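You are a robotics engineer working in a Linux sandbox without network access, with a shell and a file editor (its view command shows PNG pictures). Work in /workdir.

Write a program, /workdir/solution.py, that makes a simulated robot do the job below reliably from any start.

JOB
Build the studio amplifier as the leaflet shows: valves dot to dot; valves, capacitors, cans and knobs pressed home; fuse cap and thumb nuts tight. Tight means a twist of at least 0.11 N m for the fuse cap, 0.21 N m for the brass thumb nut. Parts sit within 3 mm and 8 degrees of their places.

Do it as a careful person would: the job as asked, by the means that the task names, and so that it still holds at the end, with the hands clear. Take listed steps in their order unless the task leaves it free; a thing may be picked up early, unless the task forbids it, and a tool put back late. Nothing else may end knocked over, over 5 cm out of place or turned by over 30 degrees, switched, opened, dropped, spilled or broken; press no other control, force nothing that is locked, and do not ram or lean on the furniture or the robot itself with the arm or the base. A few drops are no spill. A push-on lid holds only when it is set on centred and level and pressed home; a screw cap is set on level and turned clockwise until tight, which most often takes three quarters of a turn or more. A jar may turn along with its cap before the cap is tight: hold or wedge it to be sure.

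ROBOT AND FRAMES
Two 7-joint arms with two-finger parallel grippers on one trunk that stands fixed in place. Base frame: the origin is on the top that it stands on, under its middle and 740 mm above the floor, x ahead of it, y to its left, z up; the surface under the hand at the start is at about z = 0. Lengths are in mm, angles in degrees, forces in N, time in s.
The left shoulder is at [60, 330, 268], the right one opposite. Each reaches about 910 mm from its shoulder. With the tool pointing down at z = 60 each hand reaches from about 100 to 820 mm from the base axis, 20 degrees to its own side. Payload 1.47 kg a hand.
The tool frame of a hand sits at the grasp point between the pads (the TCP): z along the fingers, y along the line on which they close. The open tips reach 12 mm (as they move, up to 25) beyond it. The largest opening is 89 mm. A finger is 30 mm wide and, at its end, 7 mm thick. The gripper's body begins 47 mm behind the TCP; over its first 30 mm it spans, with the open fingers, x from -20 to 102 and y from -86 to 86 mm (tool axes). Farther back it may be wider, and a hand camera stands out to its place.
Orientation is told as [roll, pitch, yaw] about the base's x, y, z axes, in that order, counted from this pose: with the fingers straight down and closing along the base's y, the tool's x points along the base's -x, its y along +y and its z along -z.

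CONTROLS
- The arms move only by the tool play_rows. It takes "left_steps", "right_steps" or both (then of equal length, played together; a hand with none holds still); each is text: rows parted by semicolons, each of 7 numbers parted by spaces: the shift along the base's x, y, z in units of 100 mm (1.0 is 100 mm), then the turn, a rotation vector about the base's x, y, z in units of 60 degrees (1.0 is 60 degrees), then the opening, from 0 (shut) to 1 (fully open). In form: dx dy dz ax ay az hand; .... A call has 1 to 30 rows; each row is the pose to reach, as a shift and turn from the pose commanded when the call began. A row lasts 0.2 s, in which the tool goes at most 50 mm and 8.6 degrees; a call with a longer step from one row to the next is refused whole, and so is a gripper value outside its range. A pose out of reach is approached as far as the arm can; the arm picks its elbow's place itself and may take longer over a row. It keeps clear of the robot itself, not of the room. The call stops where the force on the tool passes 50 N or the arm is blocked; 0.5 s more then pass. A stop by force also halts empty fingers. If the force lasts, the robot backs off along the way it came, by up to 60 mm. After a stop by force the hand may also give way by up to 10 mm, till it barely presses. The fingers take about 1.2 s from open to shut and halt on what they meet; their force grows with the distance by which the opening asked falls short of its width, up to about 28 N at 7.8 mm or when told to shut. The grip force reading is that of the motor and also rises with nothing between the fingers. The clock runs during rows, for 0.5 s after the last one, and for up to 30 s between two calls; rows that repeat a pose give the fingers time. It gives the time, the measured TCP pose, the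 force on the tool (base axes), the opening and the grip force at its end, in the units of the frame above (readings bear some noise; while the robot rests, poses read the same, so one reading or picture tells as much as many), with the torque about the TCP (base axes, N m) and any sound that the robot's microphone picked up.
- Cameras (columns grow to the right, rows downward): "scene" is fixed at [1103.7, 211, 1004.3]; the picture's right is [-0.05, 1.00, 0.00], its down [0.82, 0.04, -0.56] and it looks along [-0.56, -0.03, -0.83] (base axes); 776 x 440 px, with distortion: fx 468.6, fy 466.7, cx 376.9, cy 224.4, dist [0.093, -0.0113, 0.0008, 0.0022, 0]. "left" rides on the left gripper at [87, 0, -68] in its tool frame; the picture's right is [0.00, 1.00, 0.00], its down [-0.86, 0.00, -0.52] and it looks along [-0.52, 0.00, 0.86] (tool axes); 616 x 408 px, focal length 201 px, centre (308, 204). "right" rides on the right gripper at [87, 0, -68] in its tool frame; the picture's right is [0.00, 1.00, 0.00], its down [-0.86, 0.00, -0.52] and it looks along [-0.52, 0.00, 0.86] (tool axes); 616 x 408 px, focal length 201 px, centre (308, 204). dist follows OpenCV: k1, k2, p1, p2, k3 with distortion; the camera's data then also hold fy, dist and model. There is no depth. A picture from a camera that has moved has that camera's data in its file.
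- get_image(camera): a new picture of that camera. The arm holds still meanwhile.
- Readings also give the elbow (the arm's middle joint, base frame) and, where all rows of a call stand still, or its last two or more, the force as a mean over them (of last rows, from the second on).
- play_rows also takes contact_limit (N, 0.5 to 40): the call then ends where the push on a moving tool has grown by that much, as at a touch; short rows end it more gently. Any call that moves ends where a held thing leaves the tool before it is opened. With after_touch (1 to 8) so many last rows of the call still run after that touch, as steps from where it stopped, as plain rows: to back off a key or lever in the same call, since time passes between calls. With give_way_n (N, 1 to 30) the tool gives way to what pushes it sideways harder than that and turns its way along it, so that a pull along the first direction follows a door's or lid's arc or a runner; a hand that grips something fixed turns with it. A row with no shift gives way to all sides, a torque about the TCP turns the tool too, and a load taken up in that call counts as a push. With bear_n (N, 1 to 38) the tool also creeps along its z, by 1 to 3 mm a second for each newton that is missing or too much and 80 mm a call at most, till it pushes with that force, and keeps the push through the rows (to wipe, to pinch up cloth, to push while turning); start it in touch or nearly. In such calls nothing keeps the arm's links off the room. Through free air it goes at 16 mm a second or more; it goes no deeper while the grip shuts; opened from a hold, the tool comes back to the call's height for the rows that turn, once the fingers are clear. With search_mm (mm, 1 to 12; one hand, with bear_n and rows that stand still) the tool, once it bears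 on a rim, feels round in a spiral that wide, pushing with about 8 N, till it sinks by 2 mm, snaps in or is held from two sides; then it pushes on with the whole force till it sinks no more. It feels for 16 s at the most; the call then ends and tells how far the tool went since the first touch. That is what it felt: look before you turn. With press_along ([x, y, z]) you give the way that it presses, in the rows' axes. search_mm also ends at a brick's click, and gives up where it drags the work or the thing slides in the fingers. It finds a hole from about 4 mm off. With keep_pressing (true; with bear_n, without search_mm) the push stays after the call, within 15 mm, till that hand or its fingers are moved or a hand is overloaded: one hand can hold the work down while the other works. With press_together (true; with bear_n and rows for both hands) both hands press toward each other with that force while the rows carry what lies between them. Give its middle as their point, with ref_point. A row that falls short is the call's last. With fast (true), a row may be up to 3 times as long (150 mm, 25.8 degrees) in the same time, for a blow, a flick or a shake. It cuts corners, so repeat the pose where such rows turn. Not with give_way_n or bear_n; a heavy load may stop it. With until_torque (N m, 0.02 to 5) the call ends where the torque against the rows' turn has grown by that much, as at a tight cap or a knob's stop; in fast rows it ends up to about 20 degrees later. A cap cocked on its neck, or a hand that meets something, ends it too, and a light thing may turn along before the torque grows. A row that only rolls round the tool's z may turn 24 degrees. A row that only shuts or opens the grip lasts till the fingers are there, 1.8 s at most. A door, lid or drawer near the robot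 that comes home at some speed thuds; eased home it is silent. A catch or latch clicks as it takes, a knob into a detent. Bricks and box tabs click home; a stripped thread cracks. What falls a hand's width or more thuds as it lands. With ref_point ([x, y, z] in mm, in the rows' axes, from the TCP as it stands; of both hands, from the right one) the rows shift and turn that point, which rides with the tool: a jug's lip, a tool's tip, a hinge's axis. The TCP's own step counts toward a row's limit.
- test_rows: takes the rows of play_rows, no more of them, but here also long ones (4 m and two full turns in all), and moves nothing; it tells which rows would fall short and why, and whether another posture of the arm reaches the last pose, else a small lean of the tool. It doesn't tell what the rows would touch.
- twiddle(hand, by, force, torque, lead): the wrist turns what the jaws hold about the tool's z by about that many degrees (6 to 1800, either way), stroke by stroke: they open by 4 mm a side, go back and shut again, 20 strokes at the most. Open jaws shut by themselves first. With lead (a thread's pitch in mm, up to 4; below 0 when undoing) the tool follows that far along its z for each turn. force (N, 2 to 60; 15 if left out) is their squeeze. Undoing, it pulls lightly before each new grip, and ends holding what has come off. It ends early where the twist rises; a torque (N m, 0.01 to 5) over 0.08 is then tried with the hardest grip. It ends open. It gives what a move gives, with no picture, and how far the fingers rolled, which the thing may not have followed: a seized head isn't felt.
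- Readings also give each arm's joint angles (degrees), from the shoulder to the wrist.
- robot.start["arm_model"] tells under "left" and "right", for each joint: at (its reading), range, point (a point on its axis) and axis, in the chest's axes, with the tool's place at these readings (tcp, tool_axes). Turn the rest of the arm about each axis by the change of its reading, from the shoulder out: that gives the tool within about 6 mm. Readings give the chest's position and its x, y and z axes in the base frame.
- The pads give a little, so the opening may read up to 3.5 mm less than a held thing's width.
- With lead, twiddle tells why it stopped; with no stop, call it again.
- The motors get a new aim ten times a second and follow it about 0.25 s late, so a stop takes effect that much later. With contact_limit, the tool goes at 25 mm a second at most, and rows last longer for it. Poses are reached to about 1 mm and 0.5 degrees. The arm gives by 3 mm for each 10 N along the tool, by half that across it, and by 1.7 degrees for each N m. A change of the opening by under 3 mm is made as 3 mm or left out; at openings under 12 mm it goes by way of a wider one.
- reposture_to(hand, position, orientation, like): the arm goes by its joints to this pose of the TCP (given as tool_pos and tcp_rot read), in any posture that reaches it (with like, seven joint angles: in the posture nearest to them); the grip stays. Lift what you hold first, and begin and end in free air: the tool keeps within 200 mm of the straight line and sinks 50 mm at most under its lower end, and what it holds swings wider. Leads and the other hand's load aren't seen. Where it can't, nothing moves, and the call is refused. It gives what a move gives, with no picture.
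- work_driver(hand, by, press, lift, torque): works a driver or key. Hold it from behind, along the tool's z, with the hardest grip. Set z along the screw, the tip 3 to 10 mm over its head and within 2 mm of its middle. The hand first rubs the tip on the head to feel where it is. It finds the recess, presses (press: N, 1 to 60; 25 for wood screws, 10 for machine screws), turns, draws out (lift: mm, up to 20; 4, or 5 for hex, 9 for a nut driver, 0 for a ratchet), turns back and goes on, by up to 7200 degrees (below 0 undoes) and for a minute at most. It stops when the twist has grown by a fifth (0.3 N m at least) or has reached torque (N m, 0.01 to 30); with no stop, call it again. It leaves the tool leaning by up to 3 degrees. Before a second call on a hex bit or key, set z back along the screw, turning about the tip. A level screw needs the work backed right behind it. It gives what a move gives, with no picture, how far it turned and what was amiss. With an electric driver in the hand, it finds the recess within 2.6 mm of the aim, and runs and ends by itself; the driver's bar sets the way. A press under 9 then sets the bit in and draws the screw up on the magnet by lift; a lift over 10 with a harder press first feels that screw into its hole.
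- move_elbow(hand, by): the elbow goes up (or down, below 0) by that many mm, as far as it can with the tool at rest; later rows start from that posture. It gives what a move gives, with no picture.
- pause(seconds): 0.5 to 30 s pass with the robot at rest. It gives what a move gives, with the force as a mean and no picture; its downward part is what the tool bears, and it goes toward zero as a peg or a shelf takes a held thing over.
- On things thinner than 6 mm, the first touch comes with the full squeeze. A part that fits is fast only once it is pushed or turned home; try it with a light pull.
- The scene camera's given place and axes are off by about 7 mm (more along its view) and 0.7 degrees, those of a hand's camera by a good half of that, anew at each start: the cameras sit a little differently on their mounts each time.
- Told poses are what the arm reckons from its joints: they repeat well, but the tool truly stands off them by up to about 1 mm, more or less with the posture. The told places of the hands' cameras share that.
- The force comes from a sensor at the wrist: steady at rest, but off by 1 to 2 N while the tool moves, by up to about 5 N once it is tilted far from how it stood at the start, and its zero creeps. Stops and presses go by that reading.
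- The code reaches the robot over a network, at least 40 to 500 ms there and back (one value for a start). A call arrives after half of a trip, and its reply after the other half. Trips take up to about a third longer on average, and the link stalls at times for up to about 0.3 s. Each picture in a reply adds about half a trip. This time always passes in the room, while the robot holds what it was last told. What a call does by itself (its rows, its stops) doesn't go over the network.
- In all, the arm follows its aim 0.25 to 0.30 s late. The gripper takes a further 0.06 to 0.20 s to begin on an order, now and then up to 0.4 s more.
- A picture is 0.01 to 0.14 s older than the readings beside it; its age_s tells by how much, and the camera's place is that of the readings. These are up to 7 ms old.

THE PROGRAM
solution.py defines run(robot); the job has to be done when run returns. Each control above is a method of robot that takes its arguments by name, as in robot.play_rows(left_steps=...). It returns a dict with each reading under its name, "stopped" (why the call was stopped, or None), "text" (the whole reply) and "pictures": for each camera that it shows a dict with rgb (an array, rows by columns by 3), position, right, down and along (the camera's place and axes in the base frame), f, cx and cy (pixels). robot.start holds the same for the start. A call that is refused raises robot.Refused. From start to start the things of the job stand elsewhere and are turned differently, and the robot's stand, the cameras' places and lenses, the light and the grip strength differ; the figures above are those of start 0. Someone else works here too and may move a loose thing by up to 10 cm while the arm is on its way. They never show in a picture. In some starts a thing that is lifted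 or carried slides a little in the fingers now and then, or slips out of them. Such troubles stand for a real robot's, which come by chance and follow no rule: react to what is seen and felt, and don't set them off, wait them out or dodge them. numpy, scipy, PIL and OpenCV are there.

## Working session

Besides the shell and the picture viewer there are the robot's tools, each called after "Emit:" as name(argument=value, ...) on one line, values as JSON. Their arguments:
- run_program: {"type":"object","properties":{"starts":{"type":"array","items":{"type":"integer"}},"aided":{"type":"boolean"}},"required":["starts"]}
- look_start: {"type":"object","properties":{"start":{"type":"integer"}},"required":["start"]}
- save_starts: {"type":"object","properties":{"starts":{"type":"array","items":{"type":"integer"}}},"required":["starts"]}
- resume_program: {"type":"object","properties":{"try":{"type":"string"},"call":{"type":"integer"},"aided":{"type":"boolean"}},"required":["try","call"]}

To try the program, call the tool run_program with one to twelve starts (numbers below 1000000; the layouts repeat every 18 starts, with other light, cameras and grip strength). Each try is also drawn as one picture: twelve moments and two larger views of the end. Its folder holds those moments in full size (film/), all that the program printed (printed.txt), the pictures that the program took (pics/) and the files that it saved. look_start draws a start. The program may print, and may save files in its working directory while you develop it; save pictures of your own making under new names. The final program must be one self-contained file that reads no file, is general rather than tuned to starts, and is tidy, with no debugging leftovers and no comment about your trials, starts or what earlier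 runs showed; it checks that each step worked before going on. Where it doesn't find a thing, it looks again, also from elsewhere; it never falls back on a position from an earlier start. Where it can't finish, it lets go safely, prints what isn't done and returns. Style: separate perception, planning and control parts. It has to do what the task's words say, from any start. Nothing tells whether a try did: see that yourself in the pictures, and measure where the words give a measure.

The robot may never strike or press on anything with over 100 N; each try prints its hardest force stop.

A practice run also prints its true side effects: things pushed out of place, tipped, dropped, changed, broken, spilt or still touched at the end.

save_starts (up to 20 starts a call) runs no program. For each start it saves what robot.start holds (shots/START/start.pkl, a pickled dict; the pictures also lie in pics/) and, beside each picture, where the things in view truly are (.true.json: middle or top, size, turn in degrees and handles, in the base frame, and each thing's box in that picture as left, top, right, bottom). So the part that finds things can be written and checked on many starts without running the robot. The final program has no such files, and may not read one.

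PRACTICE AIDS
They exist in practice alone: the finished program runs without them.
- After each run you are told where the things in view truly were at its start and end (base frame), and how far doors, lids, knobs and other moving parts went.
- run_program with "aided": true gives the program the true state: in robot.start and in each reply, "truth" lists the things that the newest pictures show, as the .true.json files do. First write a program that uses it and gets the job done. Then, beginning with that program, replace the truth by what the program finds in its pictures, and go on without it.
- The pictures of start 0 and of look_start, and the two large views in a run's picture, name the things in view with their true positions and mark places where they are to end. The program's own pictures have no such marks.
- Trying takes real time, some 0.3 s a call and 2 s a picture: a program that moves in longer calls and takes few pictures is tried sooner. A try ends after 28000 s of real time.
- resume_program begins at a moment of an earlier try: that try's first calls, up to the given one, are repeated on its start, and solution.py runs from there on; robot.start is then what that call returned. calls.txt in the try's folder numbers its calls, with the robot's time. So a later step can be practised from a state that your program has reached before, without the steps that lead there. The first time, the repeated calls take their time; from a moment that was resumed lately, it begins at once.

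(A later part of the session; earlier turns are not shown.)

View /workdir/v/a.png

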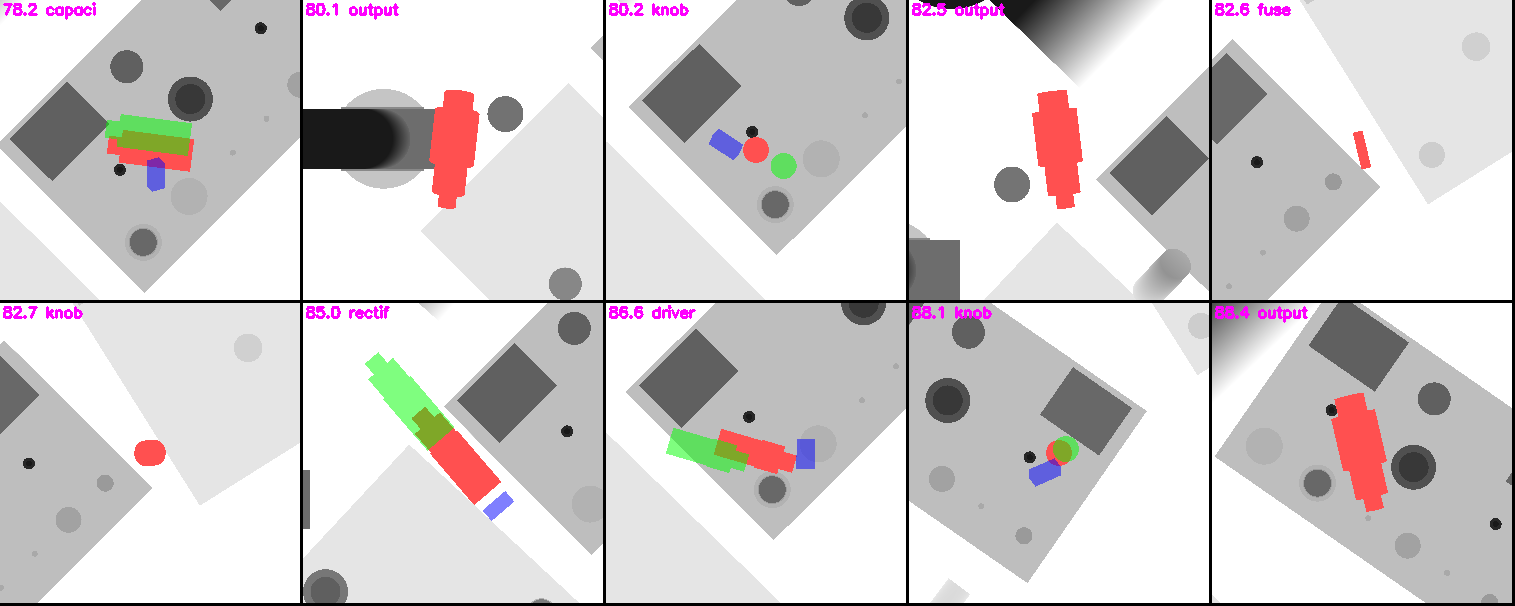

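```bash
cd /workdir && wc -l src/* && cat src/10_geometry* src/20_robot_shape* src/30_kit* src/35_parts*
```

```text
   203 src/10_geometry.py
    40 src/20_robot_shape.py
   107 src/30_kit.py
   178 src/35_parts.py
   269 src/40_views.py
   224 src/50_finding.py
    71 src/55_bench.py
   191 src/60_planning.py
   381 src/65_grasps.py
   270 src/70_control.py
   180 src/75_scout.py
   289 src/80_fitter.py
    44 src/90_job.py
  2447 total
"""Builds the studio amplifier of the leaflet with two arms.

The file has five parts: geometry, the kit's dimensions, perception, planning and control, followed by the job itself.
Lengths are in mm and angles in degrees; a pose is a 4 x 4 matrix in the base frame unless something else is said.
"""
from contextlib import suppress
from dataclasses import dataclass, field, replace
from functools import cached_property, lru_cache
from itertools import product

import cv2
import numpy as np
from scipy import ndimage
from scipy.spatial import ConvexHull
from scipy.spatial.transform import Rotation

# ======================================================================================================================
# Geometry
# ======================================================================================================================

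X, Y, Z = np.eye(3)
FINGERS_DOWN = np.diag([-1.0, 1.0, -1.0])


def norm(v):
    return np.linalg.norm(v, axis=-1)


def unit(v):
    v = np.asarray(v, float)
    return v / np.maximum(norm(v), 1e-9)[..., None]


def wrap(angle):
    return (angle + 180) % 360 - 180


def ramp(value, none, full):
    return np.clip((value - none) / (full - none), 0, 1)


def turn(axis, angle):
    """Rotation matrix about an axis."""
    return Rotation.from_rotvec(unit(axis) * angle, degrees=True).as_matrix()


def rotation_vector(matrix):
    return Rotation.from_matrix(matrix).as_rotvec(degrees=True)


def angle_between(a, b):
    return np.degrees(np.arccos(np.clip(np.sum(unit(a) * unit(b), axis=-1), -1, 1)))


def bearing(v):
    """Direction of a vector seen from above."""
    return np.degrees(np.arctan2(v[1], v[0]))


def spokes(angles):
    """Level unit vectors at these bearings."""
    a = np.radians(angles)
    return np.stack([np.cos(a), np.sin(a), np.zeros_like(a)], axis=-1)


def pose_of(position=(0, 0, 0), axes=np.eye(3)):
    pose = np.eye(4)
    pose[:3, :3], pose[:3, 3] = axes, position
    return pose


def place(pose, points):
    """Points of a body's own frame in the frame that its pose is given in."""
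    return np.asarray(points, float) @ pose[:3, :3].T + pose[:3, 3]


def unplace(pose, points):
    return (np.asarray(points, float) - pose[:3, 3]) @ pose[:3, :3]


def inverse(pose):
    return pose_of(-pose[:3, 3] @ pose[:3, :3], pose[:3, :3].T)


def shifted(pose, shift):
    return pose_of(pose[:3, 3] + shift, pose[:3, :3])


def swung(pose, rotation, centre):
    """The pose turned about a point."""
    return pose_of(rotation @ (pose[:3, 3] - centre) + centre, rotation @ pose[:3, :3])


def spun(pose, angle):
    """The pose turned about its own z."""
    return pose @ pose_of(axes=turn(Z, angle))


def pose_gap(a, b):
    """How far apart two poses are, counting a degree as a mm."""
    return max(norm(a[:3, 3] - b[:3, 3]), norm(rotation_vector(a[:3, :3] @ b[:3, :3].T)))


def least_turn(a, b):
    """The smallest rotation that takes direction a to direction b."""
    axis = np.cross(a, b)
    if norm(axis) < 1e-9:
        axis = np.cross(a, X if abs(a[0]) < 0.9 else Y)
    return turn(axis, angle_between(a, b))


def tool_axes(heading, lean=0.0):
    """A tool that points down with its camera behind the fingers; leaning swings the fingers forward."""
    return turn(Z, heading) @ turn(Y, -lean) @ FINGERS_DOWN


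def heading_of(tool):
    return bearing(tool[:3, 1]) - 90


@dataclass(eq=False)
class Solid:
    """An upright prism of its own frame with rounded sides: a box, or a cylinder if rounded all the way."""
    pose: np.ndarray
    half: np.ndarray
    rounding: float = 0.0

    @staticmethod
    def box(low, high):
        low, high = np.array(low, float), np.array(high, float)
        return Solid(pose_of((low + high) / 2), (high - low) / 2)

    @staticmethod
    def cylinder(x, y, bottom, top, radius):
        return Solid(pose_of((x, y, (bottom + top) / 2)), np.array([radius, radius, (top - bottom) / 2]), radius)

    @staticmethod
    def rod(start, end, radius):
        pose = pose_of(start, least_turn(Z, end - start))
        return Solid.cylinder(0, 0, -radius, norm(end - start) + radius, radius).placed(pose)

    @property
    def top(self):
        return self.pose[2, 3] + np.abs(self.pose[2, :3]) @ self.half

    def placed(self, pose):
        return Solid(pose @ self.pose, self.half, self.rounding)

    def distance(self, points):
        """Signed distance from the surface, below zero inside."""
        q = np.abs(unplace(self.pose, points))
        a, b = q[..., 0] - (self.half[0] - self.rounding), q[..., 1] - (self.half[1] - self.rounding)
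        side = np.hypot(np.maximum(a, 0), np.maximum(b, 0)) + np.minimum(np.maximum(a, b), 0) - self.rounding
        end = q[..., 2] - self.half[2]
        return np.hypot(np.maximum(side, 0), np.maximum(end, 0)) + np.minimum(np.maximum(side, end), 0)

    def entry(self, eye, points):
        """At what share of the way from the eye to each point the solid begins; infinite if the line misses it."""
        origin = unplace(self.pose, eye)
        ray = unplace(self.pose, points) - origin
        ray = np.where(np.abs(ray) < 1e-9, 1e-9, ray)
        a, b = (-self.half - origin) / ray, (self.half - origin) / ray
        enter, leave = np.minimum(a, b).max(axis=-1), np.maximum(a, b).min(axis=-1)
        if self.rounding:
            square = ray[..., 0] ** 2 + ray[..., 1] ** 2
            middle = -(ray[..., :2] @ origin[:2]) / square
            reach = np.sqrt(np.maximum(middle ** 2 - (origin[:2] @ origin[:2] - self.rounding ** 2) / square, 0))
            enter, leave = np.maximum(enter, middle - reach), np.minimum(leave, middle + reach)
        return np.where((enter < leave) & (leave > 0), enter, np.inf)

    def skin(self, spacing):
        """Points all over the surface of the enclosing box."""
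        ticks = [np.linspace(-h, h, int(np.ceil(2 * h / spacing)) + 1) for h in self.half]
        grid = np.stack(np.meshgrid(*ticks), axis=-1).reshape(-1, 3)
        grid = grid[np.isclose(np.abs(grid), self.half).any(axis=1)]
        if self.rounding:
            grid[:, :2] *= np.minimum(1, self.rounding / np.maximum(norm(grid[:, :2]), 1e-9))[:, None]
        return place(self.pose, grid)


def clearance(solids, points, horizon=40.0):
    """Distance of each point from the nearest solid, as far as the horizon."""
    flat = points.reshape(-1, 3)
    least = np.full(len(flat), float(horizon))
    low, high = flat.min(axis=0, initial=np.inf), flat.max(axis=0, initial=-np.inf)
    for solid in solids:
        extent = np.abs(solid.pose[:3, :3]) @ solid.half + horizon
        if (solid.pose[:3, 3] + extent < low).any() or (solid.pose[:3, 3] - extent > high).any():
            continue
        near = np.flatnonzero(np.abs(flat[:, 2] - solid.pose[2, 3]) < extent[2])
        near = near[(np.abs(flat[near, :2] - solid.pose[:2, 3]) < extent[:2]).all(axis=1)]
        least[near] = np.minimum(least[near], solid.distance(flat[near]))
    return least.reshape(points.shape[:-1])


def free_range(solids, eye, points):
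    """How far the eye sees toward each point before a solid begins."""
    share = np.full(points.shape[:-1], np.inf)
    for solid in solids:
        share = np.minimum(share, solid.entry(eye, points))
    return share * norm(points - eye)


# ======================================================================================================================
# Dimensions: the robot
# ======================================================================================================================

FULL_OPENING = 88.8
CAMERA_IN_TOOL = np.array([87.3, 0.0, -68.0])
CAMERA_TILT = 31.1                                   # between the fingers and the hand camera's line of sight
SHOULDERS = {"left": np.array([60.0, 330.0, 268.0]), "right": np.array([60.0, -330.0, 268.0])}

MAST = [Solid.cylinder(-2, 0, 0, 44, 50),            # between the arms: foot, neck, bracket and tube
        Solid.box((-45, -32, 40), (38, 32, 90)),
        Solid.box((-142, -30, 85), (69, 30, 112)),
        Solid.cylinder(0, 0, 0, 700, 30).placed(pose_of((-4, 0, 110), turn(Y, -17)))]
COLUMNS = [Solid.cylinder(x, y, 0, 330, 68) for x, y, _ in SHOULDERS.values()]
BENCH = Solid.box((-1500, -1500, -100), (1500, 1500, 0))


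def fingertip(opening):
    """How far the fingers reach beyond the TCP at an opening."""
    return 55 * np.sqrt(1 - ((opening - 18) / 110) ** 2) - 30


def finger_solids(opening):
    """The two fingers with their links, in the tool's frame."""
    tip, pad = fingertip(opening), opening / 2
    steps = [(15, 0, 7, tip - 12, tip), (15, 0, 12, tip - 37, tip - 12), (15, 3, 22, tip - 50, tip - 37),
             (19, 8, 41, -77, tip - 50)]
    return [Solid.box((-x, min(s * (pad + a), s * (pad + b)), low), (x, max(s * (pad + a), s * (pad + b)), high))
            for x, a, b, low, high in steps for s in (-1, 1)]


HAND_SOLIDS = [Solid.box((-20, -50, -77), (20, 50, -47)),        # palm
               Solid.box((-33, -54, -150), (33, 54, -72)),       # housing
               Solid.box((-62, -21, -135), (-33, 21, -82)),      # the box on its front
               Solid.box((20, -38, -90), (66, 38, -47)),         # the camera's bracket
               Solid.box((66, -26, -100), (104, 26, -47)),       # camera
               Solid.box((33, -15, -150), (95, 15, -90)),        # the camera's stalk
               Solid.cylinder(0, 0, -280, -150, 52)]             # wrist


# ======================================================================================================================
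# Dimensions: the kit
# ======================================================================================================================

@dataclass
class Edges:
    """Points on a body's edges, each with the edge's direction, the normals of the two faces that meet there, and
    the side on which the picture is brighter (zero where that is not known)."""
    points: np.ndarray
    tangents: np.ndarray
    faces: np.ndarray
    brighter: np.ndarray

    @staticmethod
    def join(pieces):
        return Edges(*(np.concatenate([getattr(piece, name) for piece in pieces]) for name in Edges.__annotations__))

    @staticmethod
    def circle(centre, radius, brighter=0, faces=((0, 1), (0, 1)), spacing=3.0):
        """A level circle; brighter is +1 for outside, and each face is given as its (outward, upward) normal."""
        count = max(8, int(2 * np.pi * radius / spacing))
        out = spokes(np.arange(count) * 360 / count)
        normals = np.stack([a * out + b * Z for a, b in faces], axis=1)
        return Edges(np.array(centre) + radius * out, np.cross(Z, out), normals, brighter * out)

    @staticmethod
    def rectangle(half_length, half_width, height, brighter=0, faces=((0, 1), (0, 1)), spacing=6.0):
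        pieces = []
        for out, distance, half in zip(spokes([0, 90, 180, 270]), [half_length, half_width] * 2,
                                       [half_width, half_length] * 2):
            along = np.cross(Z, out)
            points = distance * out + height * Z + np.arange(spacing / 2 - half, half, spacing)[:, None] * along
            each = np.ones((len(points), 1))
            normals = np.stack([each * (a * out + b * Z) for a, b in faces], axis=1)
            pieces.append(Edges(points, each * along, normals, each * brighter * out))
        return Edges.join(pieces)

    def where(self, chosen):
        return Edges(self.points[chosen], self.tangents[chosen], self.faces[chosen], self.brighter[chosen])

    def facing(self, eye):
        """The edges that a convex body shows to an eye given in its own frame."""
        return self.where(np.einsum("nfk,nk->nf", self.faces, unit(eye - self.points)).max(axis=1) > 0.12)


# The chassis' frame stands on the bench under its middle, with x toward the fuse holder and y toward the back.
PLATE = 50.0
CAPACITOR_SOCKETS = [(-22, 68), (34, 68)]
DRIVER_SOCKETS = [(-135, -68), (-70, -68)]
OUTPUT_SOCKETS = [(0, 0), (62, 0)]
RECTIFIER_SOCKET = (-62, 0)
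SHAFTS = [(-8, -68), (40, -68), (88, -68)]
FUSE_HOLDER = (140, -68)
POSTS = [(100, 0), (-100, 0)]
OPEN_RINGS = [*CAPACITOR_SOCKETS, *OUTPUT_SOCKETS, RECTIFIER_SOCKET]
RING_RADII = (16.8, 22.3)

CHASSIS_SHAPES = [Solid.box((-170, -105, 0), (170, 105, PLATE)),
                  Solid.box((-156, 40, PLATE), (-75, 100, 122)), Solid.box((84, 41, PLATE), (156, 99, 116)),
                  Solid.cylinder(*FUSE_HOLDER, PLATE, 77, 8.5),
                  *(Solid.cylinder(*at, PLATE, 59, 18.5) for at in DRIVER_SOCKETS),
                  *(Solid.cylinder(*at, PLATE, 66, 3) for at in SHAFTS),
                  *(Solid.cylinder(*at, PLATE, 166, 6) for at in POSTS),
                  *(Solid.cylinder(*at, 166, 183, 3) for at in POSTS)]


def printed_edges():
    """What is printed on the chassis' plate: its border, the rings round the sockets and the dots before them."""
    pieces = [Edges.rectangle(167.7, 102.6, PLATE, -1)]
    pieces += [Edges.circle((*at, PLATE), RING_RADII[0], -1) for at in OPEN_RINGS]
    pieces += [Edges.circle((*at, PLATE), RING_RADII[1], +1) for at in OPEN_RINGS + DRIVER_SOCKETS]
    for x, y in [*OUTPUT_SOCKETS, RECTIFIER_SOCKET, *DRIVER_SOCKETS]:
        pieces.append(Edges.circle((x, y - 25, PLATE), 3.9, -1))
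    return Edges.join(pieces)


@dataclass(eq=False)
class Fixture:
    """The chassis or a tray. Its first shape is the box on whose top parts may rest."""
    shapes: list
    edges: Edges
    holes: list = ()
    pose: np.ndarray = None

    @property
    def solids(self):
        return [shape.placed(self.pose) for shape in self.shapes]

    @property
    def top(self):
        return self.shapes[0].top

    def at(self, pose):
        return replace(self, pose=pose)


def tray(half_length, half_width, holes=()):
    rim = Edges.rectangle(half_length, half_width, TRAY_TOP, faces=((0, 1), (1, 0)))
    return Fixture([Solid.box((-half_length, -half_width, 0), (half_length, half_width, TRAY_TOP))],
                   Edges.join([rim, *(Edges.circle((x, y, TRAY_TOP), 9, +1, spacing=2) for x, y in holes)]), holes)


TRAY_TOP = 20.0
CHASSIS = Fixture(CHASSIS_SHAPES, printed_edges())
VALVE_TRAY = tray(105, 140, [(-75, -100), (0, -100), (75, -100), (-40, 0), (50, 0), (-60, 100), (30, 100)])
SMALL_TRAY = tray(120, 150)

class Curve:
    """A smooth surface of revolution, given by (radius, height) pairs from the bottom up."""

    def __init__(self, *profile, brighter=+1):
        profile = np.array(profile, float)
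        self.profile, self.brighter = profile, brighter
        run = np.r_[0, np.cumsum(norm(np.diff(profile, axis=0)))]
        at = np.linspace(0, run[-1], int(run[-1] / 2.5) + 2)
        rings = np.stack([np.interp(at, run, column) for column in profile.T], axis=1)
        slope = unit(np.gradient(rings, axis=0))[:, None, :, None]
        out = spokes(np.arange(0, 360, 10))
        self.points = rings[:, None, :1] * out + rings[:, None, 1:] * Z
        self.normals = slope[:, :, 1] * out - slope[:, :, 0] * Z

    def contour(self, eye):
        """Where the surface turns away from an eye."""
        table = np.dstack([np.sum(self.normals * (eye - self.points), axis=-1), self.points, self.normals])
        found = []
        for a, b in ((table[:-1], table[1:]), (table, np.roll(table, 1, axis=1))):
            crossing = a[..., 0] * b[..., 0] < 0
            a, b = a[crossing], b[crossing]
            found.append(a + (b - a) * (a[:, :1] / (a[:, :1] - b[:, :1])))
        points, normals = np.split(np.concatenate(found)[:, 1:], 2, axis=1)
        return Edges(points, unit(np.cross(normals, points - eye)), np.stack([normals] * 2, axis=1),
                     self.brighter * normals)


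def dome(radius, height, top):
    return [(radius * np.cos(a), height + (top - height) * np.sin(a)) for a in np.linspace(0, 1.45, 8)]


def top_rim(radius, height):
    return Edges.circle((0, 0, height), radius, faces=((0, 1), (1, 0)), spacing=2.5)


def bottom_rim(radius, height, brighter=+1):
    return Edges.circle((0, 0, height), radius, brighter, faces=((0, -1), (1, 0)), spacing=2.5)


def waist(radius, height):
    return Edges.circle((0, 0, height), radius, faces=((1, 0), (1, 0)), spacing=2.5)


def disc(radius, height, brighter=0, x=0):
    return Edges.circle((x, 0, height), radius, brighter, spacing=2.0)


def underside(radius, height, brighter=0):
    return Edges.circle((0, 0, height), radius, brighter, faces=((0, -1), (0, -1)), spacing=1.5)


@dataclass
class Mark:
    """What tells which way round a part is: points that show lighter than some others beside them."""
    light: np.ndarray
    dark: np.ndarray
    normal: np.ndarray
    least_contrast: float
    band: tuple              # the heights between which the part's outline lies near the mark

    @property
    def face(self):
        return ("foot", "side", "top")[int(self.normal[2]) + 1]


def dot(radius):
    """The white dot on a valve's base."""
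    def patch(*sizes):
        flat = np.concatenate([size * spokes(np.arange(0, 360, 30)) for size in sizes])
        return radius * spokes(np.degrees(flat[:, 0] / radius) - 90) + (29.6 + flat[:, 1:2]) * Z

    return Mark(patch(1.2, 2.8), patch(6, 7), -Y, 0.12, (14, 42))


def beside(points, shift):
    return np.vstack([points + shift, points - shift])


POINTER_LINE = np.array([(0, y, 18.45) for y in np.arange(3.5, 8.1, 0.75)])
POINTER = Mark(beside(POINTER_LINE, 1.8 * X), POINTER_LINE, Z, 0.03, (17, 19))
PIN_LINES = beside(np.arange(0, 10)[:, None] * Z, 6 * X)
PINS = Mark(PIN_LINES, np.vstack([beside(PIN_LINES, 3 * X), beside(PIN_LINES, 3 * Y)]), -Z, 0.08, (12, 30))


@dataclass(eq=False)
class Kind:
    """A sort of part. Its frame has its origin at its foot, z along its axis and a valve's dot toward -y."""
    name: str
    solids: list
    curves: list
    rims: list
    cues: list               # (point, colour): what pictures show there; the first one is searched for
    shows: float             # the least share of its outline that a close picture of it shows
    sunk: float = 0.0        # how deep it stands in a tray's hole
    mark: Mark = None

    @cached_property
    def height(self):
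        return max(solid.top for solid in self.solids)

    @cached_property
    def radius(self):
        return max(solid.half[1] for solid in self.solids)

    @property
    def width(self):
        return 2 * self.radius

    def radius_at(self, heights):
        """The radius of its smooth sides, and zero where there are none."""
        return np.max([np.interp(heights, *curve.profile.T[::-1], left=0, right=0) for curve in self.curves], axis=0)

    def marked_on(self, *faces):
        return self.mark is not None and self.mark.face in faces

    @property
    def keyed(self):
        """Whether its socket takes it only the right way round."""
        return self.marked_on("side", "foot")

    @cached_property
    def surround(self):
        """Points beside the first cue that lie clear of the part."""
        reach = np.max([solid.half for solid in self.solids], axis=0) + 7
        return self.cues[0][0] + reach * spokes([0, 90, 180, 270])

    def outline(self, eye):
        return Edges.join([rim.facing(eye) for rim in self.rims] + [curve.contour(eye) for curve in self.curves])


def stack(*steps):
    """Cylinders on one another, each as (radius, top), from the foot up."""
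    return [Solid.cylinder(0, 0, bottom, top, radius)
            for bottom, (radius, top) in zip([0] + [top for _, top in steps], steps)]


def on_axis(*cues):
    return [(height * Z, colour) for height, colour in cues]


KNOB = Kind("knob", stack((13, 18)), [Curve((12.5, 0), (12.5, 15))],
            [bottom_rim(12.6, 0.6), disc(9.2, 17.9, -1), underside(3, 0, +1)],
            on_axis((5, "dim"), (18, "brass")), 0.38, mark=POINTER)
FUSE = Kind("fuse", stack((5, 38)), [Curve((4.8, 0), (4.8, 37), brighter=0)], [top_rim(4.8, 37.6), bottom_rim(4.8, 0.5, 0)],
            on_axis((35, "detail"), (26, "detail"), (17, "detail")), 0.24, sunk=15)
CAP = Kind("fuse cap", stack((12.7, 26)), [Curve((12.4, 0), (12.4, 25))],
           [top_rim(12.4, 25.6), bottom_rim(12.4, 0.5), underside(8.8, 0, +1)],
           on_axis((13, "red"), (3, "red"), (23, "red")), 0.36)
CAPACITOR = Kind("capacitor", stack((9, 13), (16.5, 85)), [Curve((15.7, 18), (15.7, 84))],
                 [top_rim(15.9, 84), disc(13.2, 85), bottom_rim(16.2, 14.3)],
                 on_axis((48, "blue"), (30, "blue"), (66, "blue"), (13, "dark")), 0.36, sunk=13, mark=PINS)
DRIVER = Kind("driver valve", stack((9, 14), (14.5, 38), (13.5, 80)),
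              [Curve((14.1, 15), (14.1, 38)), Curve((13.4, 38), *dome(13.5, 68, 80.4))],
              [bottom_rim(14.2, 15), top_rim(14.4, 38.3), waist(12.8, 41.2), disc(9.8, 69.5), disc(11.8, 75)],
              on_axis((26, "dark"), (48, "dim"), (58, "dim"), (72, "detail")), 0.25, sunk=14, mark=dot(14.0))
CAN = Kind("shield can", stack((21.8, 74)), [Curve((20.7, 0), (20.7, 74), brighter=0)],
           [top_rim(20.9, 74), disc(7.7, 74, +1), bottom_rim(20.8, 0.6, 0), underside(18.8, 0, +1)],
           [(74 * Z, "dark"), *((74 * Z + 15 * out, "metal") for out in spokes([0, 90, 180, 270]))], 0.31)
OUTPUT = Kind("output valve", stack((9, 14), (16.5, 45), (22.5, 98), (15, 117)),
              [Curve((16.4, 15), (16.4, 39)),
               Curve((15, 39), (16.8, 50), (20.8, 66), (22.6, 79), (20.9, 88), (15.6, 98), *dome(14.3, 104, 118))],
              [bottom_rim(16.4, 15), top_rim(16.3, 39.4), waist(15, 42.5), disc(12, 97.8), disc(12.8, 111.8)],
              on_axis((26, "brown"), (58, "dim"), (76, "dim"), (108, "detail")), 0.23, sunk=14, mark=dot(16.5))
RECTIFIER = Kind("rectifier valve", stack((9, 14), (16.5, 39), (18, 107)),
                 [Curve((16.4, 15), (16.4, 39)), Curve((15.2, 39), (18.1, 47), *dome(18, 91, 108))],
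                 [bottom_rim(16.4, 15), top_rim(16.2, 39.5), waist(15.5, 41), disc(12, 90.8), disc(15.5, 101)],
                 on_axis((26, "red"), (58, "dim"), (74, "dim"), (98, "detail")), 0.23, sunk=14, mark=dot(16.5))
GUARD = Kind("valve guard", [Solid.box((-116, -28, 0), (116, 28, 21))], [],
             [Edges.rectangle(116, 28, 21, faces=((0, 1), (1, 0)), spacing=4),
              *(disc(3.6, 21, x=x) for x, _ in POSTS)],
             [(np.array([x, y, 18.0]), "dim") for x in (0, -110, 110) for y in (0, -20, 20)], 0.4)
NUT = Kind("thumb nut", stack((14.3, 16)), [Curve((14, 7), (14, 15), brighter=0)],
           [top_rim(13.8, 15.5), bottom_rim(13.9, 7, 0), disc(3, 15.9, +1), underside(3, 0, +1), underside(6.5, 0)],
           [(13 * Z, "brass"), *((16 * Z + 9 * out, "brass") for out in spokes([0, 90, 180, 270]))], 0.22)

STOCK = {VALVE_TRAY: [CAPACITOR, DRIVER, OUTPUT] * 2 + [RECTIFIER],
         SMALL_TRAY: [KNOB] * 3 + [FUSE, CAP, GUARD] + [CAN, NUT] * 2}
```

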